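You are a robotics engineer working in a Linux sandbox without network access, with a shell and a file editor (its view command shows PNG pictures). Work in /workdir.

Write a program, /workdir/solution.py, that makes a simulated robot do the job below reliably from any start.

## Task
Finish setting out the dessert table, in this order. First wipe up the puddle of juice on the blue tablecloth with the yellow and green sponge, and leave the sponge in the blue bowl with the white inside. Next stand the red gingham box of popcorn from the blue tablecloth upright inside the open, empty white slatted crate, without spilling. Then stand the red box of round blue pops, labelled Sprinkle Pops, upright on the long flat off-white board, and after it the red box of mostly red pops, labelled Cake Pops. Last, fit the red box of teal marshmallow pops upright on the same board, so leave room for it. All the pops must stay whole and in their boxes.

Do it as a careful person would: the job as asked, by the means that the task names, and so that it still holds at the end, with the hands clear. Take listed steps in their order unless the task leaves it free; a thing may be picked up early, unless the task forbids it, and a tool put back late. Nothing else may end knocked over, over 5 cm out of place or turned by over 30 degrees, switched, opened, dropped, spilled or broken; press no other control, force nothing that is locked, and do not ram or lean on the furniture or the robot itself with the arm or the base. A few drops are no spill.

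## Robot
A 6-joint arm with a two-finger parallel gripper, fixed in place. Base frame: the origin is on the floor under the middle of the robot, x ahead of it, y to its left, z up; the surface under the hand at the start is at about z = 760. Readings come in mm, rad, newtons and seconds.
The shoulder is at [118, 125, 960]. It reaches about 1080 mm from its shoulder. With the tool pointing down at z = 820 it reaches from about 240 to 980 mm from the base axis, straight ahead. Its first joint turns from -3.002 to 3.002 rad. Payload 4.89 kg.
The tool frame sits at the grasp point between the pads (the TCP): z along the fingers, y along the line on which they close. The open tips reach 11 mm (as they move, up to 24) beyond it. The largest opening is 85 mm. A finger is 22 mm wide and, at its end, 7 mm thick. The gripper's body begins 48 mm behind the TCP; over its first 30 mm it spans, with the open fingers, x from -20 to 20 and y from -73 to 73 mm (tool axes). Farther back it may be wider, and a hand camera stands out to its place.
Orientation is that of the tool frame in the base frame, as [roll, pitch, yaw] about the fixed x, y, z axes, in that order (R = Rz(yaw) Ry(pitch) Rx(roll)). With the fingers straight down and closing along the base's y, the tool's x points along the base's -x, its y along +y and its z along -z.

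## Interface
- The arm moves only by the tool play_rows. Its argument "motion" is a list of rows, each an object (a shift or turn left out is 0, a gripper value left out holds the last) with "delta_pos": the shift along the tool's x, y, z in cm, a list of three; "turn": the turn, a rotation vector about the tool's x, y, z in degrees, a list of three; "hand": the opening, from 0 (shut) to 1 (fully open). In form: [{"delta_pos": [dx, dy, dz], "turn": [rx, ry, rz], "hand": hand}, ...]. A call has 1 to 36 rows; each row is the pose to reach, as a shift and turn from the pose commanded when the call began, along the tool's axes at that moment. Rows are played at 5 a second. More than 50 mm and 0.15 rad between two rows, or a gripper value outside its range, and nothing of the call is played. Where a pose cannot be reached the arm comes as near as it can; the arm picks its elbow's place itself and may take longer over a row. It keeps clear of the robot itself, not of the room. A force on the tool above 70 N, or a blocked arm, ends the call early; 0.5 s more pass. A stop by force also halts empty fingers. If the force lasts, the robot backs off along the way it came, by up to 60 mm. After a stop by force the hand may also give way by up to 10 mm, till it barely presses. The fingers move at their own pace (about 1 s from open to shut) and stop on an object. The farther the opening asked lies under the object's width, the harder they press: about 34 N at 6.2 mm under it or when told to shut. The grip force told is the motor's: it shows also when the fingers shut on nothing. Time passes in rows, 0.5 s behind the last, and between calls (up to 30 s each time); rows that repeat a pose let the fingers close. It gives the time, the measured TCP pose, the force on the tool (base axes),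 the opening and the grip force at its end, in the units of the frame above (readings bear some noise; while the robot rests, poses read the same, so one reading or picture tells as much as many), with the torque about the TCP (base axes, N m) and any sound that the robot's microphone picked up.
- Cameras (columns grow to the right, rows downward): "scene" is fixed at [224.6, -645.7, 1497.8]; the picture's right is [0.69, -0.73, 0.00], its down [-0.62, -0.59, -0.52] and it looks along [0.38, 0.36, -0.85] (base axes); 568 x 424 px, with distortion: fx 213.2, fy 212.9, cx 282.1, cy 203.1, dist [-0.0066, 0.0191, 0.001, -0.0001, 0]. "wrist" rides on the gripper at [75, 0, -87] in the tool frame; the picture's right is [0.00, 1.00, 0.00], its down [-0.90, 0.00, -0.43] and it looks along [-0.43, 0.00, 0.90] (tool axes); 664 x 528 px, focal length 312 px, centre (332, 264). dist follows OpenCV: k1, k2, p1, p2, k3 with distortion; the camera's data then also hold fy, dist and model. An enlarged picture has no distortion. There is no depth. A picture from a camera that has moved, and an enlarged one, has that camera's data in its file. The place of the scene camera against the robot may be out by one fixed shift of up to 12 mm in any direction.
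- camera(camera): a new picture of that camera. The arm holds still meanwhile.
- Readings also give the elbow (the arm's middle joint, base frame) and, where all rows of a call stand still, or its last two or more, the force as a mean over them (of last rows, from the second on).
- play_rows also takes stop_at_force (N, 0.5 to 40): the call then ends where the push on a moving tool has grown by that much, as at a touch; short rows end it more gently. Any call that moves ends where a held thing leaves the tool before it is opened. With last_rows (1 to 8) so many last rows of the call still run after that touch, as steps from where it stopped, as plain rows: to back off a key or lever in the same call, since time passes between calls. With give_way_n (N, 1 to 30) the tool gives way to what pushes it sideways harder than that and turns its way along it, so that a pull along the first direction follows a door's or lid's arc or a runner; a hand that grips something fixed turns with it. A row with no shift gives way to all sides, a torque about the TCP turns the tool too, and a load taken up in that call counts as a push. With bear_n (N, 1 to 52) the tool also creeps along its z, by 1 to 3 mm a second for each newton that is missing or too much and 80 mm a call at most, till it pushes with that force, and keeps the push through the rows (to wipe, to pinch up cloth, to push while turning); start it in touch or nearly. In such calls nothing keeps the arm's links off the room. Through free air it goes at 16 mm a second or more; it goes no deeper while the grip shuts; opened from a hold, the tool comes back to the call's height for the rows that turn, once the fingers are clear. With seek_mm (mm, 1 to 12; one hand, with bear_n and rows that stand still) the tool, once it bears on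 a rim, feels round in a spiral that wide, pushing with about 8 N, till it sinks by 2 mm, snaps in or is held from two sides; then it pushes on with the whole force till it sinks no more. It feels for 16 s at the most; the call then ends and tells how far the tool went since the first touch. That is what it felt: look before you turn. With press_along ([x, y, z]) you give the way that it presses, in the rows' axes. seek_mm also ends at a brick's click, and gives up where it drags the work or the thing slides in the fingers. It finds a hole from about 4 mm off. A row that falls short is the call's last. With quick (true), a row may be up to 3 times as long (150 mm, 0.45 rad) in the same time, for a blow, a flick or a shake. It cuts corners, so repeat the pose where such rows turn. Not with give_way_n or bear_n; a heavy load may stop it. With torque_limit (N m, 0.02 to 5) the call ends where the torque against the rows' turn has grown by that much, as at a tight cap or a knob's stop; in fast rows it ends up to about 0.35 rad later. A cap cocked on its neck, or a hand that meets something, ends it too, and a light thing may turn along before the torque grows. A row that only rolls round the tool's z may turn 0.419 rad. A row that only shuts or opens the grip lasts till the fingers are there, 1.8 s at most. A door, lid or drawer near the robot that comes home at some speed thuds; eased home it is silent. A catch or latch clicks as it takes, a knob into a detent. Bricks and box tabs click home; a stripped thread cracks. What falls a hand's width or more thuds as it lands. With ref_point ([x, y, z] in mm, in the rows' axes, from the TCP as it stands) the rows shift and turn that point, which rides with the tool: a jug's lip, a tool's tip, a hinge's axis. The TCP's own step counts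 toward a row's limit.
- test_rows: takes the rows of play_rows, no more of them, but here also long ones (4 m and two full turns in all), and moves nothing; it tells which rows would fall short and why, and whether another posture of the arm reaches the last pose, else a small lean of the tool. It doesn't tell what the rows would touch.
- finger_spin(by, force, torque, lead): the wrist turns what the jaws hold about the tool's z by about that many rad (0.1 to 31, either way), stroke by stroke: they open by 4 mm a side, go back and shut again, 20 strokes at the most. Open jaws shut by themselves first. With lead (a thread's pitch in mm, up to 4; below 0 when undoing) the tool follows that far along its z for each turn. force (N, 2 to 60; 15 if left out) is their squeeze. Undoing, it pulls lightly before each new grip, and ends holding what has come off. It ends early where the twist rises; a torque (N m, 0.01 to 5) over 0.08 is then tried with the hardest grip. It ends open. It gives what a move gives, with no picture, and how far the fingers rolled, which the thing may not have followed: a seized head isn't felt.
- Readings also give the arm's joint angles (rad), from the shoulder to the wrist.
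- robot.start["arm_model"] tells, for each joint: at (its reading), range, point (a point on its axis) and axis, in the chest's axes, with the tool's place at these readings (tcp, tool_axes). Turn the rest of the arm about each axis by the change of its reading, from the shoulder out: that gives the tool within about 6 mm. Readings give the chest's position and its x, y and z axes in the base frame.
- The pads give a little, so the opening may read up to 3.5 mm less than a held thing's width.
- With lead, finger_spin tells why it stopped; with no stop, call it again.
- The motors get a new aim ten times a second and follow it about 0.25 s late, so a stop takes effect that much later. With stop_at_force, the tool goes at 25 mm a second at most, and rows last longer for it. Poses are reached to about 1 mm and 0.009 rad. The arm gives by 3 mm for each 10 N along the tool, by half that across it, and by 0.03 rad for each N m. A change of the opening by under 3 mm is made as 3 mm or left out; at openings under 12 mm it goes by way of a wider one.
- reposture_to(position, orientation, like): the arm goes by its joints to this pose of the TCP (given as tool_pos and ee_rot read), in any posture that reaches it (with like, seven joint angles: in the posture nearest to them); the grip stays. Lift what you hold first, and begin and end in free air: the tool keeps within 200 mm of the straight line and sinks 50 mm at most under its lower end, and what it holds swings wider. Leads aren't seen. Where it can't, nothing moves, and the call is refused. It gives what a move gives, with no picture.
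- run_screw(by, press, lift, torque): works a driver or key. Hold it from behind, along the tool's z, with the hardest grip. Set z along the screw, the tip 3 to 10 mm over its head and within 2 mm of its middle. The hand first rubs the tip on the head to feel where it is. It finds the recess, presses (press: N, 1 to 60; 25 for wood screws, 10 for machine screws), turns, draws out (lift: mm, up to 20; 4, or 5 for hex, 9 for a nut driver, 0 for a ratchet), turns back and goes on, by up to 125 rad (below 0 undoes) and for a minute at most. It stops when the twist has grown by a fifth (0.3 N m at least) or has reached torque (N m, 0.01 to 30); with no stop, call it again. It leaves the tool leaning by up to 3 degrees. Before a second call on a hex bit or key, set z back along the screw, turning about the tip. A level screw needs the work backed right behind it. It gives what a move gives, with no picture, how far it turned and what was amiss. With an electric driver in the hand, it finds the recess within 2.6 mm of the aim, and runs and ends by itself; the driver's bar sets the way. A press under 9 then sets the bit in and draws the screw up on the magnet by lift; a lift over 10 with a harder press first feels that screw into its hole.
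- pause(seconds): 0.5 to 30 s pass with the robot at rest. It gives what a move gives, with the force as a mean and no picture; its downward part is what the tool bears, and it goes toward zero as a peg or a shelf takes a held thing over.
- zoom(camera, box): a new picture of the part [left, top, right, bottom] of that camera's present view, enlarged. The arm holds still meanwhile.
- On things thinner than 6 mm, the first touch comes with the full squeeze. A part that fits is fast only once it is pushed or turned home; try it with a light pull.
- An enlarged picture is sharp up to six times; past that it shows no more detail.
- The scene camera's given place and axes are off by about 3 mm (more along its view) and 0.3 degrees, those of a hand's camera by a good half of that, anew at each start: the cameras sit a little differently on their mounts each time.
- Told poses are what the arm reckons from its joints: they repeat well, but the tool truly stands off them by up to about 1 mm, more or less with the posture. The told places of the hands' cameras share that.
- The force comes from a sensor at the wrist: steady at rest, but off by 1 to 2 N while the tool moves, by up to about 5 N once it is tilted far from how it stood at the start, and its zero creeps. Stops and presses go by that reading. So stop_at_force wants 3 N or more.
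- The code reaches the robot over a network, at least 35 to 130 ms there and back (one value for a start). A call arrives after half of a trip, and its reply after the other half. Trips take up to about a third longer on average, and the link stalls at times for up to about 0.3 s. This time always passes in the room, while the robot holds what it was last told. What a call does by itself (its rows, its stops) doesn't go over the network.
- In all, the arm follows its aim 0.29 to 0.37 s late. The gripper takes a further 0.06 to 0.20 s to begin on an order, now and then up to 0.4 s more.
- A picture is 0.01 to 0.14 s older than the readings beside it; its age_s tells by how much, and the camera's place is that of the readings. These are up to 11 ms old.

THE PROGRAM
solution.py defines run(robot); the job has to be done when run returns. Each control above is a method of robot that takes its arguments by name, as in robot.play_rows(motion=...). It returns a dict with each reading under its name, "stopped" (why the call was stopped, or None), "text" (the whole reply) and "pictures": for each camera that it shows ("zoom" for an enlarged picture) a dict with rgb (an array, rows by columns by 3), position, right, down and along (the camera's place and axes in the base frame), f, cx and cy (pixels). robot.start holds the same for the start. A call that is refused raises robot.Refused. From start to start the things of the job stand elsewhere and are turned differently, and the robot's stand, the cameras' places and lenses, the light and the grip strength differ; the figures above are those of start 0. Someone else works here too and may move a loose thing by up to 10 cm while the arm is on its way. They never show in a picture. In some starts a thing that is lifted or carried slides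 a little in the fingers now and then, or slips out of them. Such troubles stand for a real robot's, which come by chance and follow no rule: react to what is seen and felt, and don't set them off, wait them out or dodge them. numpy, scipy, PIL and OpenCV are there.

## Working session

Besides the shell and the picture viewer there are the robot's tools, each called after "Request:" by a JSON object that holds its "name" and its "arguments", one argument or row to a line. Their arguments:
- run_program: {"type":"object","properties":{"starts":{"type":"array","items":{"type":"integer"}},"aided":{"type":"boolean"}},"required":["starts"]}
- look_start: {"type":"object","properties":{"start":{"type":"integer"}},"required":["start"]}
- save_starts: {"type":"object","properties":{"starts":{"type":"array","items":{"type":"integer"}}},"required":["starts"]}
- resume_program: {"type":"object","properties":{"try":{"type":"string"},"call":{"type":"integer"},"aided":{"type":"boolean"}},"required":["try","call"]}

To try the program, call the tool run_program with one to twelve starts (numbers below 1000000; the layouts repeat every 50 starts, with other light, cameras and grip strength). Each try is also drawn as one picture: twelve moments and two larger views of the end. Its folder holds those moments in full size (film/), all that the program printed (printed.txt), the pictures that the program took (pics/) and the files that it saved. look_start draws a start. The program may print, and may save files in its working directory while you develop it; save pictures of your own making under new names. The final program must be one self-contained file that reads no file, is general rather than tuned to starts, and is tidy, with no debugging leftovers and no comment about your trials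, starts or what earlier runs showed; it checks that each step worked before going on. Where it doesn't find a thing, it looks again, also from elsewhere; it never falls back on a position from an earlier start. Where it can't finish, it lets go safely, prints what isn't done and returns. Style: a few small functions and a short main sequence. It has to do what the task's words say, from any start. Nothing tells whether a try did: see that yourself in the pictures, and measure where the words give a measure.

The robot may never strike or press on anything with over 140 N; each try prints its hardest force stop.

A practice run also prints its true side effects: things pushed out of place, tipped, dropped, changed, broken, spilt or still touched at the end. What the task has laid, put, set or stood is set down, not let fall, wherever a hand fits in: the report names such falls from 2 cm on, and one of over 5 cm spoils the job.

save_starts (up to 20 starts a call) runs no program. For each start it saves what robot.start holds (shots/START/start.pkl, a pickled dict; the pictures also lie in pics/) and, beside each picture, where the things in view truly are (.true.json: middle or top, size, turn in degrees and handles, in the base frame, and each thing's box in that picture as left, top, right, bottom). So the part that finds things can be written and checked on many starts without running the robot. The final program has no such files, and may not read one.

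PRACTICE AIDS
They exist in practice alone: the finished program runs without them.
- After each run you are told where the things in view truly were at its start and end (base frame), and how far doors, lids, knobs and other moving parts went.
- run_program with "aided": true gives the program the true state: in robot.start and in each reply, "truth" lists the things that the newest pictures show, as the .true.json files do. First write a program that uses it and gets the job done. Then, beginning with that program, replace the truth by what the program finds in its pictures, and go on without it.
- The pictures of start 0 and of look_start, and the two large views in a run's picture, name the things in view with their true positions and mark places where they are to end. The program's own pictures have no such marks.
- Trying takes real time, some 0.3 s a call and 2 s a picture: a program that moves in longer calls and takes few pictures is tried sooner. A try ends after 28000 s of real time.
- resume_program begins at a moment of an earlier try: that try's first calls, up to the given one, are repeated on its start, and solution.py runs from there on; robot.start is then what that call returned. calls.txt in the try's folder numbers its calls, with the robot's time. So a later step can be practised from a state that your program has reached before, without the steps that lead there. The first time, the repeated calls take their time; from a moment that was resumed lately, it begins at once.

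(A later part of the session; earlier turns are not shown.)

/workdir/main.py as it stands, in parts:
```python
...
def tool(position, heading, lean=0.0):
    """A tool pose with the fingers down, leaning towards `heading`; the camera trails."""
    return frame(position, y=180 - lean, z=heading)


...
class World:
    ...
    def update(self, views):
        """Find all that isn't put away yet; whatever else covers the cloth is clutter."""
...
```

Request:
{"name": "run_program", "arguments": {
  "starts": [542,543,545,546,547,548,550,553,606,615,624,632]
}}

```text
start 542: the program ran to its end; ended at 542 s after 188 calls; force stops 0; side effects: none; picture: runs/029_start542/film.png
truly, at the start (base frame, mm): sponge middle [196.0, -292.0, 776.0]; spare bowl top [651.0, 28.0, 768.0], turned -135.0 degrees; gingham popcorn box middle [37.0, -505.0, 842.0], turned -49.0 degrees; sprinkle pop box middle [580.0, -438.0, 816.0], turned -135.0 degrees; long white board middle [803.0, -553.0, 764.0], turned -135.0 degrees; cake pop box middle [672.0, -276.0, 816.0], turned -135.0 degrees; marshmallow pop box middle [368.0, -438.0, 816.0], turned -135.0 degrees; red cake pop middle [665.0, -263.0, 855.0], turned -135.0 degrees; red cake pop middle [694.0, -233.0, 861.0], turned -136.0 degrees; blue sprinkle cake pop middle [661.0, -310.0, 863.0], turned -136.0 degrees; red cake pop middle [686.0, -285.0, 864.0], turned -135.0 degrees; red cake pop middle [712.0, -259.0, 862.0], turned -134.0 degrees; blue sprinkle cake pop middle [628.0, -423.0, 875.0], turned -134.0 degrees; marshmallow pop middle [389.0, -397.0, 859.0], turned -136.0 degrees; chocolate cake pop middle [573.0, -425.0, 860.0], turned -135.0 degrees; blue sprinkle cake pop middle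 [607.0, -445.0, 874.0], turned -135.0 degrees
truly, at the end (base frame, mm): sponge middle [648.0, 27.0, 784.0]; gingham popcorn box middle [544.0, -864.0, 848.0], turned 114.0 degrees; sprinkle pop box middle [722.0, -637.0, 825.0], turned 134.0 degrees; long white board middle [803.0, -553.0, 764.0], turned -135.0 degrees; cake pop box middle [889.0, -469.0, 825.0], turned 136.0 degrees; marshmallow pop box middle [804.0, -551.0, 825.0], turned 134.0 degrees; blue sprinkle cake pop middle [694.0, -641.0, 882.0], turned 134.0 degrees; blue sprinkle cake pop middle [715.0, -664.0, 883.0], turned 134.0 degrees; blue sprinkle cake pop middle [713.0, -607.0, 873.0], turned 134.0 degrees; blue sprinkle cake pop middle [737.0, -685.0, 884.0], turned 135.0 degrees; chocolate cake pop middle [736.0, -631.0, 869.0], turned 134.0 degrees; marshmallow pop middle [768.0, -536.0, 874.0], turned 134.0 degrees; marshmallow pop middle [783.0, -552.0, 877.0], turned 135.0 degrees; marshmallow pop middle [799.0, -568.0, 874.0], turned 135.0 degrees; marshmallow pop middle [780.0, -507.0, 873.0], turned 135.0 degrees; marshmallow pop middle [797.0, -524.0, 868.0], turned 135.0 degrees
The dessert table is set out.

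start 543: the program ran to its end; ended at 1086 s after 449 calls; force stops 0; side effects: mallow pop broken; picture: runs/029_start543/film.png
truly, at the start (base frame, mm): sponge middle [180.0, -378.0, 776.0]; spare bowl top [703.0, 133.0, 768.0], turned 42.0 degrees; gingham popcorn box middle [204.0, -508.0, 842.0], turned -153.0 degrees; right popcorn crate top [612.0, -797.0, 766.0], turned -157.0 degrees; sprinkle pop box middle [651.0, -368.0, 816.0], turned -135.0 degrees; long white board middle [874.0, -482.0, 764.0], turned -135.0 degrees; cake pop box middle [743.0, -205.0, 816.0], turned -135.0 degrees; marshmallow pop box middle [438.0, -368.0, 816.0], turned -135.0 degrees; serving bowl middle [703.0, 133.0, 810.0], turned 42.0 degrees; red cake pop middle [765.0, -162.0, 861.0], turned -136.0 degrees; red cake pop middle [736.0, -192.0, 855.0], turned -135.0 degrees; red cake pop middle [782.0, -188.0, 862.0], turned -134.0 degrees; red cake pop middle [757.0, -214.0, 864.0], turned -135.0 degrees; blue sprinkle cake pop middle [732.0, -239.0, 863.0], turned -136.0 degrees
truly, at the end (base frame, mm): sponge middle [707.0, 131.0, 784.0]; gingham popcorn box middle [615.0, -799.0, 848.0], turned -65.0 degrees; sprinkle pop box middle [798.0, -571.0, 825.0], turned 135.0 degrees; long white board middle [874.0, -482.0, 764.0], turned -135.0 degrees; cake pop box middle [743.0, -205.0, 816.0], turned -135.0 degrees; marshmallow pop box middle [438.0, -364.0, 815.0], turned -138.0 degrees; right medium pinwheel vanes middle [479.0, -1015.0, 1193.0], turned to 0.0 degrees (shut 0.0, open 360.0)
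truly, parts that move: right medium pinwheel vanes turns from 0 (shut) to 360 (open) degrees: 0 at the start, 0 to 0 on the way, 0 at the end
Looking again: the sprinkle pops slid in the fingers.
Looking again: there is no room to move the sprinkle pops.
Looking again: there is no room to move the sprinkle pops.
Looking again: there is no room to move the sprinkle pops.
Looking again: the arm did not get through (stopped in row 14: the arm was blocked (forearm on something outside); the commanded pose is now the measured one).
Looking again: there is no room to move the sprinkle pops.
Looking again: there is no room to move the sprinkle pops.
Looking again: there is no room to move the cake pops.
Looking again: there is no room to move the cake pops.
Looking again: there is no room to move the cake pops.
Looking again: there is no room to move the cake pops.
Looking again: there is no room to move the cake pops.
Looking again: there is no room to move the cake pops.
Looking again: there is no room to move the cake pops.
Looking again: there is no room to move the cake pops.
Not done: cake pops, marshmallow pops

start 545: the program ran to its end; ended at 422 s after 189 calls; force stops 0; side effects: none; picture: runs/029_start545/film.png
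truly, at the start (base frame, mm): sponge middle [297.0, -263.0, 776.0]; spare bowl top [686.0, -7.0, 768.0], turned -135.0 degrees; gingham popcorn box middle [207.0, -492.0, 842.0], turned 105.0 degrees; sprinkle pop box middle [615.0, -474.0, 816.0], turned -135.0 degrees; long white board middle [839.0, -588.0, 764.0], turned -135.0 degrees; cake pop box middle [707.0, -311.0, 816.0], turned -135.0 degrees; marshmallow pop box middle [403.0, -474.0, 816.0], turned -135.0 degrees; marshmallow pop middle [391.0, -465.0, 865.0], turned -135.0 degrees; marshmallow pop middle [359.0, -498.0, 864.0], turned -134.0 degrees; marshmallow pop middle [404.0, -495.0, 868.0], turned -135.0 degrees; marshmallow pop middle [407.0, -449.0, 864.0], turned -135.0 degrees; marshmallow pop middle [388.0, -511.0, 865.0], turned -136.0 degrees; marshmallow pop middle [376.0, -481.0, 859.0], turned -134.0 degrees; marshmallow pop middle [420.0, -479.0, 866.0], turned -135.0 degrees; marshmallow pop middle [436.0, -462.0, 862.0], turned -134.0 degrees; marshmallow pop middle [425.0, -433.0, 859.0], turned -136.0 degrees
truly, at the end (base frame, mm): sponge middle [683.0, -8.0, 784.0]; gingham popcorn box middle [578.0, -900.0, 848.0], turned -67.0 degrees; sprinkle pop box middle [756.0, -668.0, 825.0], turned 135.0 degrees; long white board middle [839.0, -588.0, 764.0], turned -135.0 degrees; cake pop box middle [925.0, -503.0, 825.0], turned 134.0 degrees; marshmallow pop box middle [842.0, -587.0, 825.0], turned 135.0 degrees; blue sprinkle cake pop middle [728.0, -672.0, 882.0], turned 135.0 degrees; blue sprinkle cake pop middle [747.0, -637.0, 873.0], turned 139.0 degrees; blue sprinkle cake pop middle [750.0, -694.0, 883.0], turned 135.0 degrees; marshmallow pop middle [805.0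, -572.0, 874.0], turned 135.0 degrees; chocolate cake pop middle [770.0, -661.0, 869.0], turned 134.0 degrees; blue sprinkle cake pop middle [771.0, -716.0, 884.0], turned 136.0 degrees; marshmallow pop middle [821.0, -588.0, 877.0], turned 136.0 degrees; marshmallow pop middle [817.0, -543.0, 873.0], turned 136.0 degrees; marshmallow pop middle [837.0, -604.0, 874.0], turned 135.0 degrees; wrapped sailboat biscuit middle [595.0, -716.0, 831.0], turned -168.0 degrees
The dessert table is set out.

start 546: the program did not end by itself; ended at 195 s after 80 calls; force stops 0; side effects: popcorn box is still touched; picture: runs/029_start546/film.png
truly, at the start (base frame, mm): sponge middle [302.0, -299.0, 776.0]; spare bowl top [721.0, 99.0, 768.0], turned -135.0 degrees; gingham popcorn box middle [204.0, -398.0, 842.0], turned 164.0 degrees; sprinkle pop box middle [651.0, -368.0, 816.0], turned -135.0 degrees; long white board middle [874.0, -482.0, 764.0], turned -135.0 degrees; cake pop box middle [743.0, -205.0, 816.0], turned -135.0 degrees; marshmallow pop box middle [438.0, -368.0, 816.0], turned -135.0 degrees; marshmallow pop middle [394.0, -392.0, 864.0], turned -134.0 degrees; marshmallow pop middle [411.0, -375.0, 859.0], turned -134.0 degrees; marshmallow pop middle [423.0, -405.0, 865.0], turned -136.0 degrees; marshmallow pop middle [426.0, -359.0, 865.0], turned -135.0 degrees; marshmallow pop middle [439.0, -389.0, 868.0], turned -135.0 degrees; marshmallow pop middle [443.0, -343.0, 864.0], turned -135.0 degrees; marshmallow pop middle [455.0, -373.0, 866.0], turned -135.0 degrees; marshmallow pop middle [471.0, -356.0, 862.0], turned -134.0 degrees; marshmallow pop middle [460.0, -327.0, 859.0], turned -136.0 degrees
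truly, at the end (base frame, mm): sponge middle [716.0, 101.0, 785.0]; spare bowl top [721.0, 99.0, 768.0], turned -135.0 degrees; gingham popcorn box middle [492.0, -685.0, 1004.0], turned -99.0 degrees; sprinkle pop box middle [651.0, -368.0, 816.0], turned -135.0 degrees; long white board middle [874.0, -482.0, 764.0], turned -135.0 degrees; cake pop box middle [743.0, -205.0, 816.0], turned -135.0 degrees; marshmallow pop box middle [438.0, -368.0, 816.0], turned -135.0 degrees; striped crate label middle [582.0, -728.0, 855.0], turned -157.0 degrees; wrapped lifebuoy biscuit middle [517.0, -639.0, 831.0], turned -167.0 degrees; wrapped whale biscuit middle [403.0, -664.0, 831.0], turned -164.0 degrees; wrapped sailboat biscuit middle [516.0, -638.0, 813.0], turned -165.0 degrees; wrapped whale biscuit middle [402.0, -664.0, 813.0], turned -164.0 degrees; wrapped whale biscuit middle [516.0, -638.0, 795.0], turned -166.0 degrees; wrapped sailboat biscuit middle [631.0, -609.0, 831.0], turned -168.0 degrees; long woven basket middle [459.0, -652.0, 797.0], turned -166.0 degrees; wrapped lifebuoy biscuit middle [402.0, -667.0, 795.0], turned -168.0 degrees
truly, parts that move: right large pinwheel vanes turns from 0 (shut) to 360 (open) degrees: -0 at the start, -0 to -0 on the way, -0 at the end; right medium pinwheel vanes turns from 0 (shut) to 360 (open) degrees: 0 at the start, 0 to 0 on the way, 0 at the end; right small pinwheel vanes turns from 0 (shut) to 360 (open) degrees: 0 at the start, 0 to 0 on the way, 0 at the end

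start 547: the program ran to its end; ended at 1306 s after 444 calls; force stops 0; side effects: red pop box tipped; picture: runs/029_start547/film.png
truly, at the start (base frame, mm): sponge middle [224.0, -359.0, 776.0]; spare bowl top [651.0, 28.0, 768.0], turned -135.0 degrees; gingham popcorn box middle [173.0, -506.0, 842.0], turned -61.0 degrees; sprinkle pop box middle [580.0, -438.0, 816.0], turned -135.0 degrees; long white board middle [803.0, -553.0, 764.0], turned -135.0 degrees; cake pop box middle [672.0, -276.0, 816.0], turned -135.0 degrees; marshmallow pop box middle [368.0, -438.0, 816.0], turned -135.0 degrees; serving bowl middle [651.0, 28.0, 810.0], turned -135.0 degrees; red cake pop middle [694.0, -233.0, 861.0], turned -136.0 degrees; red cake pop middle [711.0, -259.0, 862.0], turned -134.0 degrees; red cake pop middle [665.0, -263.0, 855.0], turned -135.0 degrees; red cake pop middle [686.0, -285.0, 864.0], turned -135.0 degrees; striped menu card middle [884.0, -97.0, 802.0], turned -100.0 degrees
truly, at the end (base frame, mm): sponge middle [647.0, 26.0, 784.0]; gingham popcorn box middle [542.0, -867.0, 848.0], turned 113.0 degrees; sprinkle pop box middle [725.0, -637.0, 825.0], turned 135.0 degrees; long white board middle [803.0, -553.0, 764.0], turned -135.0 degrees; cake pop box middle [745.0, -332.0, 797.0], turned -94.0 degrees; marshmallow pop box middle [368.0, -438.0, 816.0], turned -135.0 degrees; striped menu card middle [884.0, -97.0, 802.0], turned -100.0 degrees; serving bowl middle [651.0, 28.0, 810.0], turned -135.0 degrees; red cake pop middle [792.0, -289.0, 812.0], turned -67.0 degrees; wrapped sailboat biscuit middle [947.0, -165.0, 831.0], turned -99.0 degrees; wrapped lifebuoy biscuit middle [948.0, -165.0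, 813.0], turned -98.0 degrees; wrapped whale biscuit middle [969.0, -48.0, 831.0], turned -98.0 degrees; red cake pop middle [784.0, -331.0, 811.0], turned -85.0 degrees; red cake pop middle [795.0, -296.0, 782.0], turned -76.0 degrees; wrapped lifebuoy biscuit middle [926.0, -281.0, 831.0], turned -99.0 degrees; long woven basket middle [957.0, -106.0, 797.0], turned -100.0 degrees
Looking again: the cake pops slid in the fingers.
Looking again: not found: cake pops.
Looking again: the cake pops is no longer where it was.
Looking again: not found: cake pops.
Looking again: not found: cake pops.
Looking again: the cake pops is no longer where it was.
Looking again: not found: cake pops.
Looking again: not found: cake pops.
Looking again: the cake pops is no longer where it was.
Looking again: not found: cake pops.
Looking again: not found: cake pops.
Looking again: the cake pops is no longer where it was.
Looking again: not found: cake pops.
Looking again: not found: cake pops.
Looking again: the cake pops is no longer where it was.
Not done: cake pops, marshmallow pops

start 548: the program ran to its end; ended at 382 s after 181 calls; force stops 0; side effects: none; picture: runs/029_start548/film.png
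truly, at the start (base frame, mm): sponge middle [233.0, -298.0, 776.0]; spare bowl top [707.0, 116.0, 768.0], turned -47.0 degrees; gingham popcorn box middle [140.0, -479.0, 842.0], turned 98.0 degrees; sprinkle pop box middle [651.0, -368.0, 816.0], turned -135.0 degrees; long white board middle [874.0, -482.0, 764.0], turned -135.0 degrees; cake pop box middle [743.0, -205.0, 816.0], turned -135.0 degrees; marshmallow pop box middle [438.0, -368.0, 816.0], turned -135.0 degrees; marshmallow pop middle [460.0, -327.0, 859.0], turned -136.0 degrees; marshmallow pop middle [443.0, -343.0, 864.0], turned -135.0 degrees; blue sprinkle cake pop middle [732.0, -239.0, 863.0], turned -136.0 degrees; red cake pop middle [736.0, -192.0, 855.0], turned -135.0 degrees; marshmallow pop middle [471.0, -356.0, 862.0], turned -134.0 degrees; red cake pop middle [757.0, -214.0, 864.0], turned -135.0 degrees; chocolate cake pop middle [644.0, -354.0, 860.0], turned -135.0 degrees; red cake pop middle [765.0, -162.0, 861.0], turned -136.0 degrees; marshmallow pop middle [455.0, -373.0, 866.0], turned -135.0 degrees
truly, at the end (base frame, mm): sponge middle [706.0, 113.0, 784.0]; gingham popcorn box middle [608.0, -796.0, 848.0], turned 112.0 degrees; sprinkle pop box middle [794.0, -568.0, 825.0], turned 135.0 degrees; long white board middle [874.0, -482.0, 764.0], turned -135.0 degrees; cake pop box middle [961.0, -402.0, 825.0], turned 135.0 degrees; marshmallow pop box middle [878.0, -484.0, 825.0], turned 135.0 degrees; blue sprinkle cake pop middle [765.0, -573.0, 882.0], turned 135.0 degrees; blue sprinkle cake pop middle [788.0, -595.0, 883.0], turned 135.0 degrees; blue sprinkle cake pop middle [784.0, -539.0, 873.0], turned 136.0 degrees; blue sprinkle cake pop middle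 [810.0, -616.0, 884.0], turned 136.0 degrees; chocolate cake pop middle [808.0, -562.0, 869.0], turned 135.0 degrees; marshmallow pop middle [841.0, -469.0, 874.0], turned 135.0 degrees; marshmallow pop middle [857.0, -485.0, 877.0], turned 136.0 degrees; marshmallow pop middle [873.0, -501.0, 874.0], turned 136.0 degrees; marshmallow pop middle [853.0, -439.0, 873.0], turned 136.0 degrees; wrapped sailboat biscuit middle [631.0, -609.0, 831.0], turned -168.0 degrees
truly, parts that move: right medium pinwheel vanes turns from 0 (shut) to 360 (open) degrees: 0 at the start, 0 to 0 on the way, 0 at the end
The dessert table is set out.

start 550: the program ran to its end; ended at 439 s after 197 calls; force stops 0; side effects: none; picture: runs/029_start550/film.png
truly, at the start (base frame, mm): sponge middle [208.0, -293.0, 776.0]; gingham popcorn box middle [46.0, -457.0, 842.0], turned -52.0 degrees; sprinkle pop box middle [615.0, -403.0, 816.0], turned -135.0 degrees; long white board middle [839.0, -517.0, 764.0], turned -135.0 degrees; cake pop box middle [707.0, -240.0, 816.0], turned -135.0 degrees; marshmallow pop box middle [403.0, -403.0, 816.0], turned -135.0 degrees; marshmallow pop middle [388.0, -440.0, 865.0], turned -136.0 degrees; marshmallow pop middle [359.0, -428.0, 864.0], turned -134.0 degrees; marshmallow pop middle [404.0, -425.0, 868.0], turned -135.0 degrees; marshmallow pop middle [376.0, -411.0, 859.0], turned -134.0 degrees; marshmallow pop middle [391.0, -395.0, 865.0], turned -135.0 degrees; marshmallow pop middle [420.0, -408.0, 866.0], turned -135.0 degrees; marshmallow pop middle [407.0, -378.0, 864.0], turned -135.0 degrees; marshmallow pop middle [436.0, -392.0, 862.0], turned -134.0 degrees; marshmallow pop middle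 [425.0, -362.0, 859.0], turned -136.0 degrees; blue sprinkle cake pop middle [585.0, -413.0, 864.0], turned -134.0 degrees
truly, at the end (base frame, mm): sponge middle [781.0, 231.0, 784.0]; gingham popcorn box middle [579.0, -829.0, 848.0], turned 114.0 degrees; sprinkle pop box middle [756.0, -599.0, 825.0], turned 133.0 degrees; long white board middle [839.0, -517.0, 764.0], turned -135.0 degrees; cake pop box middle [922.0, -431.0, 825.0], turned 134.0 degrees; marshmallow pop box middle [839.0, -516.0, 825.0], turned 135.0 degrees; blue sprinkle cake pop middle [727.0, -602.0, 882.0], turned 133.0 degrees; blue sprinkle cake pop middle [748.0, -626.0, 883.0], turned 133.0 degrees; blue sprinkle cake pop middle [747.0, -569.0, 873.0], turned 138.0 degrees; blue sprinkle cake pop middle [769.0, -648.0, 884.0], turned 134.0 degrees; chocolate cake pop middle [769.0, -593.0, 869.0], turned 133.0 degrees; marshmallow pop middle [802.0, -501.0, 874.0], turned 134.0 degrees; marshmallow pop middle [817.0, -517.0, 877.0], turned 135.0 degrees; marshmallow pop middle [834.0, -533.0, 874.0], turned 135.0 degrees; marshmallow pop middle [814.0, -472.0, 873.0], turned 136.0 degrees; marshmallow pop middle [831.0, -489.0, 868.0], turned 136.0 degrees
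truly, parts that move: right medium pinwheel vanes turns from 0 (shut) to 360 (open) degrees: 0 at the start, 0 to 0 on the way, 0 at the end
The dessert table is set out.

start 553: the program ran to its end; ended at 485 s after 223 calls; force stops 0; side effects: none; picture: runs/029_start553/film.png
truly, at the start (base frame, mm): sponge middle [385.0, -204.0, 776.0]; spare bowl top [699.0, 116.0, 768.0], turned 44.0 degrees; gingham popcorn box middle [211.0, -301.0, 842.0], turned -38.0 degrees; right popcorn crate top [612.0, -797.0, 766.0], turned -157.0 degrees; sprinkle pop box middle [651.0, -368.0, 816.0], turned -135.0 degrees; long white board middle [874.0, -482.0, 764.0], turned -135.0 degrees; cake pop box middle [742.0, -205.0, 816.0], turned -135.0 degrees; marshmallow pop box middle [438.0, -368.0, 816.0], turned -135.0 degrees; serving bowl middle [699.0, 116.0, 810.0], turned 44.0 degrees; red cake pop middle [765.0, -162.0, 861.0], turned -136.0 degrees; red cake pop middle [736.0, -192.0, 855.0], turned -135.0 degrees; red cake pop middle [782.0, -189.0, 862.0], turned -134.0 degrees; red cake pop middle [757.0, -214.0, 864.0], turned -135.0 degrees; blue sprinkle cake pop middle [732.0, -239.0, 863.0], turned -136.0 degrees
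truly, at the end (base frame, mm): sponge middle [697.0, 114.0, 784.0]; gingham popcorn box middle [606.0, -790.0, 848.0], turned 114.0 degrees; sprinkle pop box middle [790.0, -570.0, 825.0], turned 134.0 degrees; long white board middle [874.0, -482.0, 764.0], turned -135.0 degrees; cake pop box middle [955.0, -399.0, 825.0], turned 135.0 degrees; marshmallow pop box middle [872.0, -481.0, 825.0], turned 135.0 degrees; blue sprinkle cake pop middle [762.0, -573.0, 882.0], turned 134.0 degrees; blue sprinkle cake pop middle [784.0, -596.0, 883.0], turned 134.0 degrees; blue sprinkle cake pop middle [781.0, -540.0, 873.0], turned 133.0 degrees; blue sprinkle cake pop middle [805.0, -618.0, 884.0], turned 135.0 degrees; chocolate cake pop middle [803.0, -564.0, 869.0], turned 134.0 degrees; marshmallow pop middle [835.0, -466.0, 874.0], turned 137.0 degrees; marshmallow pop middle [850.0, -482.0, 877.0], turned 140.0 degrees; marshmallow pop middle [866.0, -498.0, 874.0], turned 140.0 degrees; marshmallow pop middle [847.0, -437.0, 873.0], turned 127.0 degrees; wrapped sailboat biscuit middle [631.0, -610.0, 831.0], turned -168.0 degrees
truly, parts that move: right large pinwheel vanes turns from 0 (shut) to 360 (open) degrees: -0 at the start, -0 to -0 on the way, -0 at the end; right medium pinwheel vanes turns from 0 (shut) to 360 (open) degrees: 0 at the start, 0 to 0 on the way, 0 at the end
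Looking again: the marshmallow pops slid in the fingers.
The dessert table is set out.

start 606: the program ran to its end; ended at 1505 s after 533 calls; force stops 0; side effects: mallow box tipped; mallow pop tipped; mallow pop tipped; mallow pop tipped; mallow pop tipped; mallow pop tipped; picture: runs/029_start606/film.png
truly, at the start (base frame, mm): sponge middle [407.0, -337.0, 776.0]; spare bowl top [686.0, -7.0, 768.0], turned -135.0 degrees; gingham popcorn box middle [286.0, -472.0, 842.0], turned -139.0 degrees; right popcorn crate top [577.0, -903.0, 766.0], turned -157.0 degrees; sprinkle pop box middle [615.0, -474.0, 816.0], turned -135.0 degrees; long white board middle [839.0, -588.0, 764.0], turned -135.0 degrees; cake pop box middle [707.0, -311.0, 816.0], turned -135.0 degrees; marshmallow pop box middle [403.0, -474.0, 816.0], turned -135.0 degrees; marshmallow pop middle [359.0, -498.0, 864.0], turned -134.0 degrees; marshmallow pop middle [391.0, -465.0, 865.0], turned -135.0 degrees; marshmallow pop middle [376.0, -481.0, 859.0], turned -134.0 degrees; marshmallow pop middle [407.0, -449.0, 864.0], turned -135.0 degrees; marshmallow pop middle [404.0, -495.0, 868.0], turned -135.0 degrees; marshmallow pop middle [425.0, -433.0, 859.0], turned -136.0 degrees; marshmallow pop middle [388.0, -511.0, 865.0], turned -136.0 degrees; marshmallow pop middle [420.0, -479.0, 866.0], turned -135.0 degrees
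truly, at the end (base frame, mm): sponge middle [688.0, -9.0, 784.0]; spare bowl top [686.0, -7.0, 768.0], turned -135.0 degrees; gingham popcorn box middle [497.0, -942.0, 848.0], turned 114.0 degrees; sprinkle pop box middle [789.0, -694.0, 825.0], turned 138.0 degrees; long white board middle [867.0, -608.0, 764.0], turned -135.0 degrees; cake pop box middle [707.0, -311.0, 816.0], turned -135.0 degrees; marshmallow pop box middle [354.0, -354.0, 795.0], turned -125.0 degrees; blue sprinkle cake pop middle [697.0, -345.0, 863.0], turned -136.0 degrees; blue sprinkle cake pop middle [778.0, -664.0, 873.0], turned 142.0 degrees; blue sprinkle cake pop middle [760.0, -699.0, 882.0], turned 140.0 degrees; red cake pop middle [722.0, -320.0, 864.0], turned -135.0 degrees; wrapped sailboat biscuit middle [595.0, -716.0, 831.0], turned -168.0 degrees; wrapped sailboat biscuit middle [595.0, -714.0, 813.0], turned -168.0 degrees; red cake pop middle [700.0, -298.0, 855.0], turned -135.0 degrees; chocolate cake pop middle [802.0, -686.0, 869.0], turned 138.0 degrees; wrapped sailboat biscuit middle [594.0, -716.0, 795.0], turned -165.0 degrees
truly, parts that move: right medium pinwheel vanes turns from 0 (shut) to 360 (open) degrees: 0 at the start, 0 to 0 on the way, 0 at the end
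Looking again: the sprinkle pops is no longer where it was.
Looking again: the arm did not get through (stopped in row 11: the force on the tool changed by as much as was asked; the commanded pose now lies on the row's line, as far along as the tool got).
Looking again: the arm did not get through (stopped in row 11: the force on the tool changed by as much as was asked; the commanded pose now lies on the row's line, as far along as the tool got).
Looking again: the sprinkle pops is no longer where it was.
Looking again: the arm did not get through (stopped in row 12: the force on the tool changed by as much as was asked; the commanded pose now lies on the row's line, as far along as the tool got).
Looking again: the arm did not get through (stopped in row 12: the force on the tool changed by as much as was asked; the commanded pose now lies on the row's line, as far along as the tool got).
Looking again: the arm did not get through (stopped in row 11: the force on the tool changed by as much as was asked; the commanded pose now lies on the row's line, as far along as the tool got).
Looking again: the arm did not get through (stopped in row 12: the force on the tool changed by as much as was asked; the commanded pose now lies on the row's line, as far along as the tool got).
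Looking again: the arm did not get through (stopped in row 11: the force on the tool changed by as much as was asked; the commanded pose now lies on the row's line, as far along as the tool got).
Looking again: the sprinkle pops is no longer where it was.
Looking again: the arm did not get through (stopped in row 11: the force on the tool changed by as much as was asked; the commanded pose now lies on the row's line, as far along as the tool got).
Looking again: there is no room to move the sprinkle pops.
Looking again: the sprinkle pops slid in the fingers.
Looking again: the board is no longer where it was.
While letting go: the sprinkle pops slid in the fingers.
Looking again: there is no room to move the cake pops.
Not done: cake pops, marshmallow pops

start 615: the program ran to its end; ended at 472 s after 218 calls; force stops 0; side effects: none; picture: runs/029_start615/film.png
truly, at the start (base frame, mm): sponge middle [513.0, -332.0, 776.0]; spare bowl top [721.0, 28.0, 768.0], turned -135.0 degrees; gingham popcorn box middle [306.0, -398.0, 842.0], turned -51.0 degrees; sprinkle pop box middle [651.0, -438.0, 816.0], turned -135.0 degrees; long white board middle [874.0, -553.0, 764.0], turned -135.0 degrees; cake pop box middle [743.0, -276.0, 816.0], turned -135.0 degrees; marshmallow pop box middle [439.0, -438.0, 816.0], turned -135.0 degrees; red cake pop middle [765.0, -233.0, 861.0], turned -136.0 degrees; serving bowl middle [721.0, 28.0, 810.0], turned -135.0 degrees; red cake pop middle [736.0, -263.0, 855.0], turned -135.0 degrees; red cake pop middle [782.0, -259.0, 862.0], turned -134.0 degrees; red cake pop middle [757.0, -285.0, 864.0], turned -135.0 degrees; blue sprinkle cake pop middle [732.0, -310.0, 863.0], turned -136.0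 degrees; marshmallow pop middle [460.0, -397.0, 859.0], turned -136.0 degrees; marshmallow pop middle [443.0, -414.0, 864.0], turned -135.0 degrees; marshmallow pop middle [472.0, -427.0, 862.0], turned -134.0 degrees
truly, at the end (base frame, mm): sponge middle [720.0, 30.0, 784.0]; spare bowl top [721.0, 28.0, 768.0], turned -135.0 degrees; gingham popcorn box middle [527.0, -900.0, 848.0], turned -66.0 degrees; right popcorn crate top [612.0, -868.0, 766.0], turned -157.0 degrees; sprinkle pop box middle [793.0, -634.0, 825.0], turned 135.0 degrees; long white board middle [874.0, -553.0, 764.0], turned -135.0 degrees; cake pop box middle [959.0, -467.0, 825.0], turned 134.0 degrees; marshmallow pop box middle [878.0, -551.0, 825.0], turned 136.0 degrees; blue sprinkle cake pop middle [764.0, -638.0, 882.0], turned 134.0 degrees; blue sprinkle cake pop middle [783.0, -604.0, 873.0], turned 138.0 degrees; blue sprinkle cake pop middle [786.0, -661.0, 883.0], turned 135.0 degrees; marshmallow pop middle [841.0, -537.0, 874.0], turned 138.0 degrees; blue sprinkle cake pop middle [808.0, -682.0, 884.0], turned 136.0 degrees; chocolate cake pop middle [806.0, -628.0, 869.0], turned 135.0 degrees; marshmallow pop middle [856.0, -553.0, 877.0], turned 143.0 degrees; marshmallow pop middle [852.0, -507.0, 873.0], turned 122.0 degrees
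truly, parts that move: right medium pinwheel vanes turns from 0 (shut) to 360 (open) degrees: 0 at the start, 0 to 0 on the way, 0 at the end
Looking again: the arm did not get through (stopped in row 5: the force on the tool changed by as much as was asked; the commanded pose now lies on the row's line, as far along as the tool got).
The dessert table is set out.

start 624: the program did not end by itself; ended at 183 s after 76 calls; force stops 0; side effects: popcorn box is still touched; picture: runs/029_start624/film.png
truly, at the start (base frame, mm): sponge middle [325.0, -253.0, 776.0]; spare bowl top [773.0, 122.0, 768.0], turned 141.0 degrees; gingham popcorn box middle [279.0, -392.0, 842.0], turned -71.0 degrees; right popcorn crate top [647.0, -832.0, 766.0], turned -157.0 degrees; sprinkle pop box middle [686.0, -403.0, 816.0], turned -135.0 degrees; long white board middle [909.0, -517.0, 764.0], turned -135.0 degrees; cake pop box middle [778.0, -240.0, 816.0], turned -135.0 degrees; marshmallow pop box middle [474.0, -403.0, 816.0], turned -135.0 degrees; marshmallow pop middle [429.0, -428.0, 864.0], turned -134.0 degrees; marshmallow pop middle [447.0, -411.0, 859.0], turned -134.0 degrees; marshmallow pop middle [459.0, -440.0, 865.0], turned -136.0 degrees; marshmallow pop middle [462.0, -395.0, 865.0], turned -135.0 degrees; marshmallow pop middle [475.0, -425.0, 868.0], turned -135.0 degrees; marshmallow pop middle [478.0, -378.0, 864.0], turned -135.0 degrees; marshmallow pop middle [491.0, -408.0, 866.0], turned -135.0 degrees; marshmallow pop middle [495.0, -362.0, 859.0], turned -136.0 degrees
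truly, at the end (base frame, mm): sponge middle [776.0, 127.0, 785.0]; spare bowl top [773.0, 122.0, 768.0], turned 141.0 degrees; gingham popcorn box middle [317.0, -526.0, 868.0], turned -49.0 degrees; right popcorn crate top [647.0, -832.0, 766.0], turned -157.0 degrees; sprinkle pop box middle [686.0, -403.0, 816.0], turned -135.0 degrees; long white board middle [909.0, -517.0, 764.0], turned -135.0 degrees; cake pop box middle [778.0, -240.0, 816.0], turned -135.0 degrees; marshmallow pop box middle [474.0, -403.0, 816.0], turned -135.0 degrees; marshmallow pop middle [429.0, -428.0, 864.0], turned -134.0 degrees; marshmallow pop middle [459.0, -440.0, 865.0], turned -136.0 degrees; marshmallow pop middle [447.0, -411.0, 859.0], turned -134.0 degrees; marshmallow pop middle [475.0, -425.0, 868.0], turned -135.0 degrees; marshmallow pop middle [462.0, -395.0, 865.0], turned -135.0 degrees; striped menu card middle [406.0, -623.0, 799.0], turned -166.0 degrees; marshmallow pop middle [491.0, -408.0, 866.0], turned -135.0 degrees; marshmallow pop middle [478.0, -378.0, 864.0], turned -135.0 degrees

start 632: the program ran to its end; ended at 388 s after 178 calls; force stops 0; side effects: none; picture: runs/029_start632/film.png
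truly, at the start (base frame, mm): sponge middle [364.0, -311.0, 776.0]; spare bowl top [752.0, 108.0, 768.0], turned -35.0 degrees; gingham popcorn box middle [307.0, -482.0, 842.0], turned 157.0 degrees; sprinkle pop box middle [686.0, -403.0, 816.0], turned -135.0 degrees; long white board middle [909.0, -517.0, 764.0], turned -135.0 degrees; cake pop box middle [778.0, -240.0, 816.0], turned -135.0 degrees; marshmallow pop box middle [474.0, -403.0, 816.0], turned -135.0 degrees; serving bowl middle [752.0, 108.0, 810.0], turned -35.0 degrees
truly, at the end (base frame, mm): sponge middle [750.0, 105.0, 784.0]; gingham popcorn box middle [644.0, -830.0, 848.0], turned -66.0 degrees; sprinkle pop box middle [829.0, -601.0, 825.0], turned 136.0 degrees; long white board middle [909.0, -517.0, 764.0], turned -135.0 degrees; cake pop box middle [994.0, -434.0, 825.0], turned 135.0 degrees; marshmallow pop box middle [911.0, -518.0, 825.0], turned 136.0 degrees; blue sprinkle cake pop middle [800.0, -606.0, 882.0], turned 136.0 degrees; blue sprinkle cake pop middle [818.0, -571.0, 873.0], turned 138.0 degrees; blue sprinkle cake pop middle [823.0, -628.0, 883.0], turned 137.0 degrees; marshmallow pop middle [874.0, -504.0, 874.0], turned 135.0 degrees; blue sprinkle cake pop middle [845.0, -649.0, 884.0], turned 137.0 degrees; chocolate cake pop middle [842.0, -594.0, 869.0], turned 136.0 degrees; marshmallow pop middle [889.0, -519.0, 877.0], turned 136.0 degrees; marshmallow pop middle [885.0, -474.0, 873.0], turned 137.0 degrees; wrapped sailboat biscuit middle [666.0, -645.0, 831.0], turned -168.0 degrees; marshmallow pop middle [905.0, -535.0, 874.0], turned 136.0 degrees
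The dessert table is set out.
```

```bash
cd /workdir; cat c0.txt | wc -l; awk 'NF>2' c0.txt; for s in 546 624; do echo == $s; cat runs/029_start$s/printed.txt | tail -5; tail -4 runs/029_start$s/log.txt | cut -c1-200; tail -2 runs/029_start$s/calls.txt; done; free -m
```

```text
53
020_start104/w009.pkl 31s  popcorn missing True False
020_start333/w009.pkl 31s  board missing True False
020_start333/w018.pkl 58s  board missing True False
020_start333/w027.pkl 210s  board missing True False
020_start333/w036.pkl 78s  board missing True False
020_start333/w045.pkl 86s  board missing True False
020_start356/w009.pkl 36s  board missing True False popc (288 -471 53) 0.22 -> (282 -471 41) 0.31
020_start356/w018.pkl 43s  board missing True False
020_start356/w027.pkl 32s  board missing True False popc (286 -472 55) 0.25 -> (282 -472 41) 0.28
020_start356/w036.pkl 45s  board missing True False
020_start356/w045.pkl 43s  board missing True False
020_start356/w054.pkl 43s  board missing True False
020_start356/w063.pkl 34s  board missing True False marshmallow pops missing True False popc (285 -472 65) 0.28 -> (282 -472 41) 0.28
020_start356/w072.pkl 33s  board missing True False popc (286 -470 52) 0.23 -> (282 -471 42) 0.30
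020_start356/w081.pkl 47s  board missing True False
020_start356/w090.pkl 38s  board missing True False
020_start356/w099.pkl 39s  board missing True False
020_start356/w108.pkl 38s  board missing True False popc (286 -473 61) 0.28 -> (281 -471 41) 0.28
020_start356/w117.pkl 36s  board missing True False
020_start356/w126.pkl 37s  board missing True False popc (284 -472 60) 0.29 -> (281 -471 43) 0.26
020_start356/w135.pkl 37s  board missing True False
020_start356/w144.pkl 39s  board missing True False popc (283 -472 61) 0.29 -> (282 -472 41) 0.28
020_start356/w153.pkl 31s  board missing True False
020_start356/w162.pkl 33s  board missing True False
020_start356/w171.pkl 31s  board missing True False
020_start356/w180.pkl 29s  board missing True False
020_start356/w189.pkl 29s  board missing True False popc (282 -472 58) 0.27 -> (282 -471 42) 0.27
020_start356/w198.pkl 31s  board missing True False marshmallow pops missing True False
020_start356/w207.pkl 29s  board missing True False popc (285 -473 61) 0.29 -> (282 -471 41) 0.28
020_start356/w216.pkl 29s  board missing True False
020_start356/w225.pkl 30s  board missing True False popc (285 -473 60) 0.28 -> (282 -472 42) 0.28
020_start356/w234.pkl 31s  board missing True False
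020_start356/w243.pkl 26s  board missing True False
020_start356/w252.pkl 31s  board missing True False
020_start356/w261.pkl 26s  board missing True False
020_start356/w270.pkl 29s  board missing True False marshmallow pops missing True False popc (285 -472 60) 0.28 -> (283 -471 41) 0.27
020_start356/w279.pkl 30s  board missing True False
020_start356/w288.pkl 29s  board missing True False popc (285 -473 61) 0.29 -> (281 -472 42) 0.28
020_start356/w297.pkl 30s  board missing True False
020_start356/w306.pkl 30s  board missing True False popc (285 -472 64) 0.28 -> (282 -472 42) 0.28
020_start356/w315.pkl 29s  board missing True False
020_start356/w324.pkl 29s  board missing True False
== 546
moved 
follow 1 x-1.0 z0.5 tilt 0.0 like 0.86
  look 34
moved 
79 194.9 s play_rows
80 195.1 s camera
== 624
follow 1 x0.0 z-0.5 tilt -0.0 like 0.96
   play 11 None {'stop_at_force': 7} [ 295.9 -500.9  933.1] F [-0.7  3.2 -1.3] w 60.8 17.4 
  look 32
moved 
75 183.1 s play_rows
76 183.1 s camera
               total        used        free      shared  buff/cache   available
Mem:            3984         672        2582          13         974        3312
Swap:              0           0           0
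```

```bash
cd /workdir && cat > l2.sh <<'EOF'
grep -v "^moved $\|^  look\|^juice\|^withdraw\|^set_down done\|^carry done" runs/$1/log.txt | sed -E 's/\{.stop_at_force.: ([0-9.]+)\}/s\1/; s/stopped in row ([0-9]+): the force on the tool.*/TOUCH\1/; s/ None / /; s/ +/ /g; s/^update.*(popc\([^)]*\)[0-9.]+)/update \1/' | cut -c1-${2:-200}
EOF
echo 543; sh l2.sh 029_start543 | awk '/^plan spri/{f=1} f' | grep -v "^ play 1 85" | head -60
```

```text
543
plan sprinkle pops lean 45 x -32 spot (793 -563 769 -44.9) access 30 28
moved spo 0.41/15
moved mar 0.06/48 spo 0.79/15
sight sprinkle pops(649 -369 760 44.3) q 0.72
sight sprinkle pops(649 -369 760 44.3) q 0.81
sight sprinkle pops(649 -369 760 44.3) q 0.85
 play 13 s7 [ 625.9 -391.8 858.3] F [ 0.4 -1.1 4.3] w 85.0 0.1 
 play 1 67 {} [ 625.8 -391.9 857.1] F [ 0.6 -1.9 5. ] w 69.3 6.9 
 play 1 63.95 {} [ 625.7 -392. 857.3] F [ 0.1 -1.7 5.1] w 68.9 16.3 
 play 1 60.900000000000006 {} [ 625.9 -391.2 857.5] F [ 0.7 -0.9 4.2] w 68.2 24.2 
pick done t=215
 play 16 s7 [ 695.4 -437.3 888.1] F [-2.8 0.6 6.8] w 68.2 29.6 
follow 1 x4.5 z-7.4 tilt 18.7 like 0.96
TROUBLE in carry the sprinkle pops slid in the fingers
 play 3 s4.5 [ 724.2 -419.4 895.6] F [ 0. -1.3 1.1] w 68.2 25.0 
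 play 13 s4.5 [ 724.9 -419.9 888. ] F [ 0.4 -1.2 1.6] w 68.2 25.1 TOUCH8
follow 1 x4.5 z-7.4 tilt 19.0 like 0.96
 play 18 s15 [ 692.1 -438.9 868.9] F [ 2.7 1.8 12.7] w 67.9 24.6 
update popc(614 -799 766 113.6)0.05 boar(880 -484 760 45.1)0.35 mars(729 -417 760 30.5)0.59 cake(744 -204 760 46.3)0.58 spri(727 -418 760 30.8)0.63 puddle 0
TROUBLE in plan there is no room to move the sprinkle pops
update popc(614 -799 766 113.6)0.05 boar(876 -479 760 44.8)0.36 mars(723 -419 760 29.5)0.59 cake(745 -203 760 44.7)0.59 spri(725 -419 760 32.6)0.68 puddle 0
TROUBLE in plan there is no room to move the sprinkle pops
update popc(614 -799 766 113.6)0.07 boar(878 -481 760 46.2)0.43 mars(729 -418 760 31.8)0.66 cake(745 -203 760 44.7)0.62 spri(727 -419 760 30.4)0.70 puddle 0
TROUBLE in plan there is no room to move the sprinkle pops
update popc(614 -799 766 113.6)0.05 boar(880 -484 760 45.0)0.34 spri(728 -418 760 29.6)0.60 mars(744 -204 760 46.1)0.59 cake(744 -204 760 46.0)0.59 puddle 0
plan sprinkle pops lean 60 x -32 spot (797 -567 769 -45.0) access 39 32
moved spo 0.63/15
sight sprinkle pops(722 -421 760 28.9) q 0.74
sight sprinkle pops(723 -420 760 30.0) q 0.84
sight sprinkle pops(722 -420 760 30.0) q 0.87
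 play 13 s7 [ 694.5 -435.8 856.6] F [-0.1 -1.6 5.1] w 85.0 0.2 
 play 1 67 {} [ 694.4 -436. 857.1] F [-0.4 -2. 5. ] w 69.3 6.4 
 play 1 63.95 {} [ 694.3 -436.1 857.1] F [-0.6 -1.9 5. ] w 68.2 16.4 
 play 1 60.900000000000006 {} [ 695. -436. 857.4] F [-0.4 -1.8 5. ] w 68.2 24.0 
pick done t=493
 play 17 s7 [ 746.5 -435.8 895.4] F [ 0. -2.1 2.5] w 67.9 24.4 stopped in row 14: the arm was blocked (forearm on something outside);
TROUBLE in carry the arm did not get through (stopped in row 14: the arm was blocked (forearm on something outside); the commanded pose is now the measured one)
 play 10 s7 [ 694.5 -436.5 895.9] F [ 0.3 -1.6 3.2] w 67.9 23.9 
follow 1 x0.1 z-0.9 tilt 2.0 like 0.98
 play 8 s4.5 [ 698.2 -434.5 869.2] F [ 0. -2. 3.1] w 67.9 24.0 
 play 13 s4.5 [ 697.8 -434.6 861. ] F [-0.3 -1.9 4.9] w 67.9 24.1 TOUCH8
follow 1 x0.1 z-0.9 tilt 2.0 like 0.98
update popc(614 -799 766 113.6)0.05 boar(878 -481 760 46.4)0.37 spri(728 -416 760 30.0)0.63 cake(745 -203 760 45.3)0.59 mars(725 -418 760 29.6)0.60 puddle 0
TROUBLE in plan there is no room to move the sprinkle pops
update popc(614 -799 766 113.6)0.07 boar(879 -481 760 46.4)0.43 spri(729 -416 760 31.5)0.68 cake(744 -204 760 44.2)0.61 mars(730 -415 760 32.2)0.62 puddle 0
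TROUBLE in plan there is no room to move the sprinkle pops
update popc(614 -799 766 113.6)0.05 boar(880 -484 760 45.0)0.35 spri(728 -416 760 29.4)0.61 cake(744 -203 760 45.3)0.57 mars(744 -203 760 46.0)0.58 puddle 0
plan sprinkle pops lean 55 x -32 spot (797 -567 769 -45.0) access 46 34
moved spo 0.58/15
sight sprinkle pops(723 -418 760 29.7) q 0.75
sight sprinkle pops(723 -418 760 29.7) q 0.83
sight sprinkle pops(723 -418 760 29.7) q 0.85
 play 13 s7 [ 696.3 -433.8 857.3] F [-0.4 -1.6 4.9] w 85.0 0.2 
 play 1 67 {} [ 696.2 -434. 857.5] F [-0.5 -2.1 5.7] w 69.3 6.9 
 play 1 63.95 {} [ 696. -434.1 857.6] F [-0.3 -1.7 5.1] w 68.2 15.7 
 play 1 60.900000000000006 {} [ 696.4 -434. 857.7] F [-0.3 -1.4 4.8] w 67.9 24.3 
pick done t=706
 play 18 s7 [ 779.7 -429.2 886.7] F [-1.1 -1.2 1.7] w 67.9 24.5 
follow 1 x0.0 z0.0 tilt 0.7 like 0.95
 play 15 s7 [ 826.4 -443.7 887.2] F [-2. -0.9 1.4] w 67.9 24.4 
```

```bash
cd /workdir && pkill -f t_cmp; dmesg 2>/dev/null | grep -i -c "oom\|killed"; cat /sys/fs/cgroup/memory.events 2>/dev/null; cat /sys/fs/cgroup/memory.max 2>/dev/null; echo 547; sh l2.sh 029_start547 | awk '/^plan cake/{f=1} f' | grep -v "^ play 1 85" | head -24; echo 606;  sh l2.sh 029_start606 230 | awk '/^plan spri/{f=1} /^update/&&!n++{print} f' | grep -v "^ play 1 85" | head -36
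```

```text
0
547
plan cake pops lean 55 x -34 spot (890 -469 769 -45.0) access 31 43
moved spo 0.14/15
moved spo 0.79/15
sight cake pops(672 -276 760 44.2) q 0.72
sight cake pops(672 -277 760 44.2) q 0.82
sight cake pops(672 -277 760 44.2) q 0.86
 play 13 s7 [ 647.5 -300.6 856.8] F [-2.1 -0.8 0.4] w 85.2 0.0 
 play 1 67 {} [ 647.4 -300.7 857.1] F [-2.3 -0.7 1. ] w 69.3 7.1 
 play 1 63.95 {} [ 647.3 -300.8 857.2] F [-2.8 -0.9 1.4] w 68.4 20.0 
pick done t=380
 play 21 s7 [ 626.2 -269.5 886. ] F [-2.3 -1. -1.1] w 68.4 18.3 
follow 1 x1.1 z-10.3 tilt 10.2 like 0.95
 play 19 s7 [ 610.5 -242. 911.7] F [-2.1 -1.6 1.8] w 68.4 19.1 
follow 1 x6.3 z-20.4 tilt 21.5 like 0.89
TROUBLE in carry the cake pops slid in the fingers
 play 3 s4.5 [ 653.6 -245.1 913.9] F [-2.1 -1.4 7.7] w 68.4 18.5 
 play 14 s4.5 [ 653.9 -245.1 913.9] F [-1. -1.1 2. ] w 68.4 18.9 TOUCH4
follow 1 x13.9 z-15.1 tilt 43.3 like 0.89
 play 3 s4.5 [ 701. -247. 921.3] F [-2.4 -0.9 -1. ] w 68.4 18.7 
 play 14 s4.5 [ 701.3 -247.7 913.6] F [-0.9 -0.8 1.8] w 68.4 19.0 TOUCH8
follow 1 x13.9 z-15.1 tilt 44.6 like 0.88
 play 22 s15 [ 660.1 -244.5 912.8] F [-2.2 -1.3 2.2] w 68.4 18.7 TOUCH17
moved cak 0.92/328
update popc(543 -867 766 -66.3)0.08 spri(724 -636 769 -45.0)0.65 mars(368 -438 760 44.9)0.63 puddle 0
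606
update popc(286 -472 760 42.5)0.32 mars(404 -473 760 45.7)0.55 spri(616 -472 760 48.4)0.59 cake(708 -311 760 46.7)0.58 puddle 7872
plan sprinkle pops lean 45 x -32 spot (759 -671 769 -45.0) access 40 15
moved spo 0.79/15 mar 0.04/48
moved spo 0.79/15 mar 0.05/48
sight sprinkle pops(614 -474 760 46.7) q 0.74
sight sprinkle pops(614 -475 760 46.7) q 0.83
sight sprinkle pops(613 -476 760 46.0) q 0.86
 play 13 s7 [ 592.2 -498.9 856.6] F [ 0.7 -1.3 1.6] w 85.3 0.1 
 play 1 67 {} [ 591.8 -499.1 856.9] F [ 0.8 -1.7 1.9] w 69.6 4.1 
 play 1 63.95 {} [ 591.7 -499.1 857.1] F [ 1. -2.1 1.6] w 68.7 12.0 
 play 1 60.900000000000006 {} [ 591.6 -499. 857.4] F [ 1. -1.8 2.1] w 68.5 21.9 
pick done t=1222
 play 17 s7 [ 669.8 -552.9 887.9] F [-1.4 0.6 3.8] w 68.5 23.0 
follow 1 x3.9 z-2.6 tilt 22.9 like 0.96
TROUBLE in carry the sprinkle pops slid in the fingers
 play 3 s4.5 [ 706.9 -532.5 895.2] F [ 0.6 -1.1 -0.9] w 68.5 22.9 
 play 14 s4.5 [ 706.9 -532.1 888. ] F [ 0.2 -0.7 1.6] w 68.5 23.0 TOUCH8
follow 1 x3.9 z-2.6 tilt 23.3 like 0.96
 play 20 s15 [ 665.8 -554.6 863.2] F [-0.5 -0.9 6.5] w 68.5 22.2 
update popc(497 -940 766 -66.2)0.01 boar(844 -586 760 45.2)0.35 spri(700 -537 760 29.0)0.63 mars(709 -309 760 45.3)0.60 cake(709 -309 760 44.7)0.60 puddle 0
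plan sprinkle pops lean 55 x -32 spot (761 -670 769 -44.8) access 40 35
moved spo 0.68/15
sight sprinkle pops(698 -536 760 31.5) q 0.72
sight sprinkle pops(697 -538 760 30.1) q 0.83
sight sprinkle pops(696 -538 760 30.1) q 0.85
 play 13 s7 [ 669. -553.8 856.3] F [ 0.9 -1.2 1.8] w 85.3 0.0 
 play 1 67 {} [ 668.8 -553.8 856.5] F [ 0.5 -1. 2.4] w 69.6 4.9 
 play 1 63.95 {} [ 668.7 -553.9 856.6] F [ 0.7 -1.4 2. ] w 68.7 12.8 
 play 1 60.900000000000006 {} [ 668.6 -553.9 856.8] F [ 1.1 -1.4 2.2] w 68.5 22.2 
pick done t=1334
 play 18 s7 [ 749.5 -545.4 885.9] F [ 0.9 -1.2 -0.7] w 68.5 22.4 
moved boa 0.09/3
follow 1 x2.0 z-6.7 tilt 10.2 like 0.93
 play 15 s7 [ 794.2 -555.3 905.7] F [ 0.9 -0.3 -1.1] w 68.5 22.4 
moved boa 0.14/3
follow 1 x2.0 z-6.7 tilt 10.2 like 0.93
```

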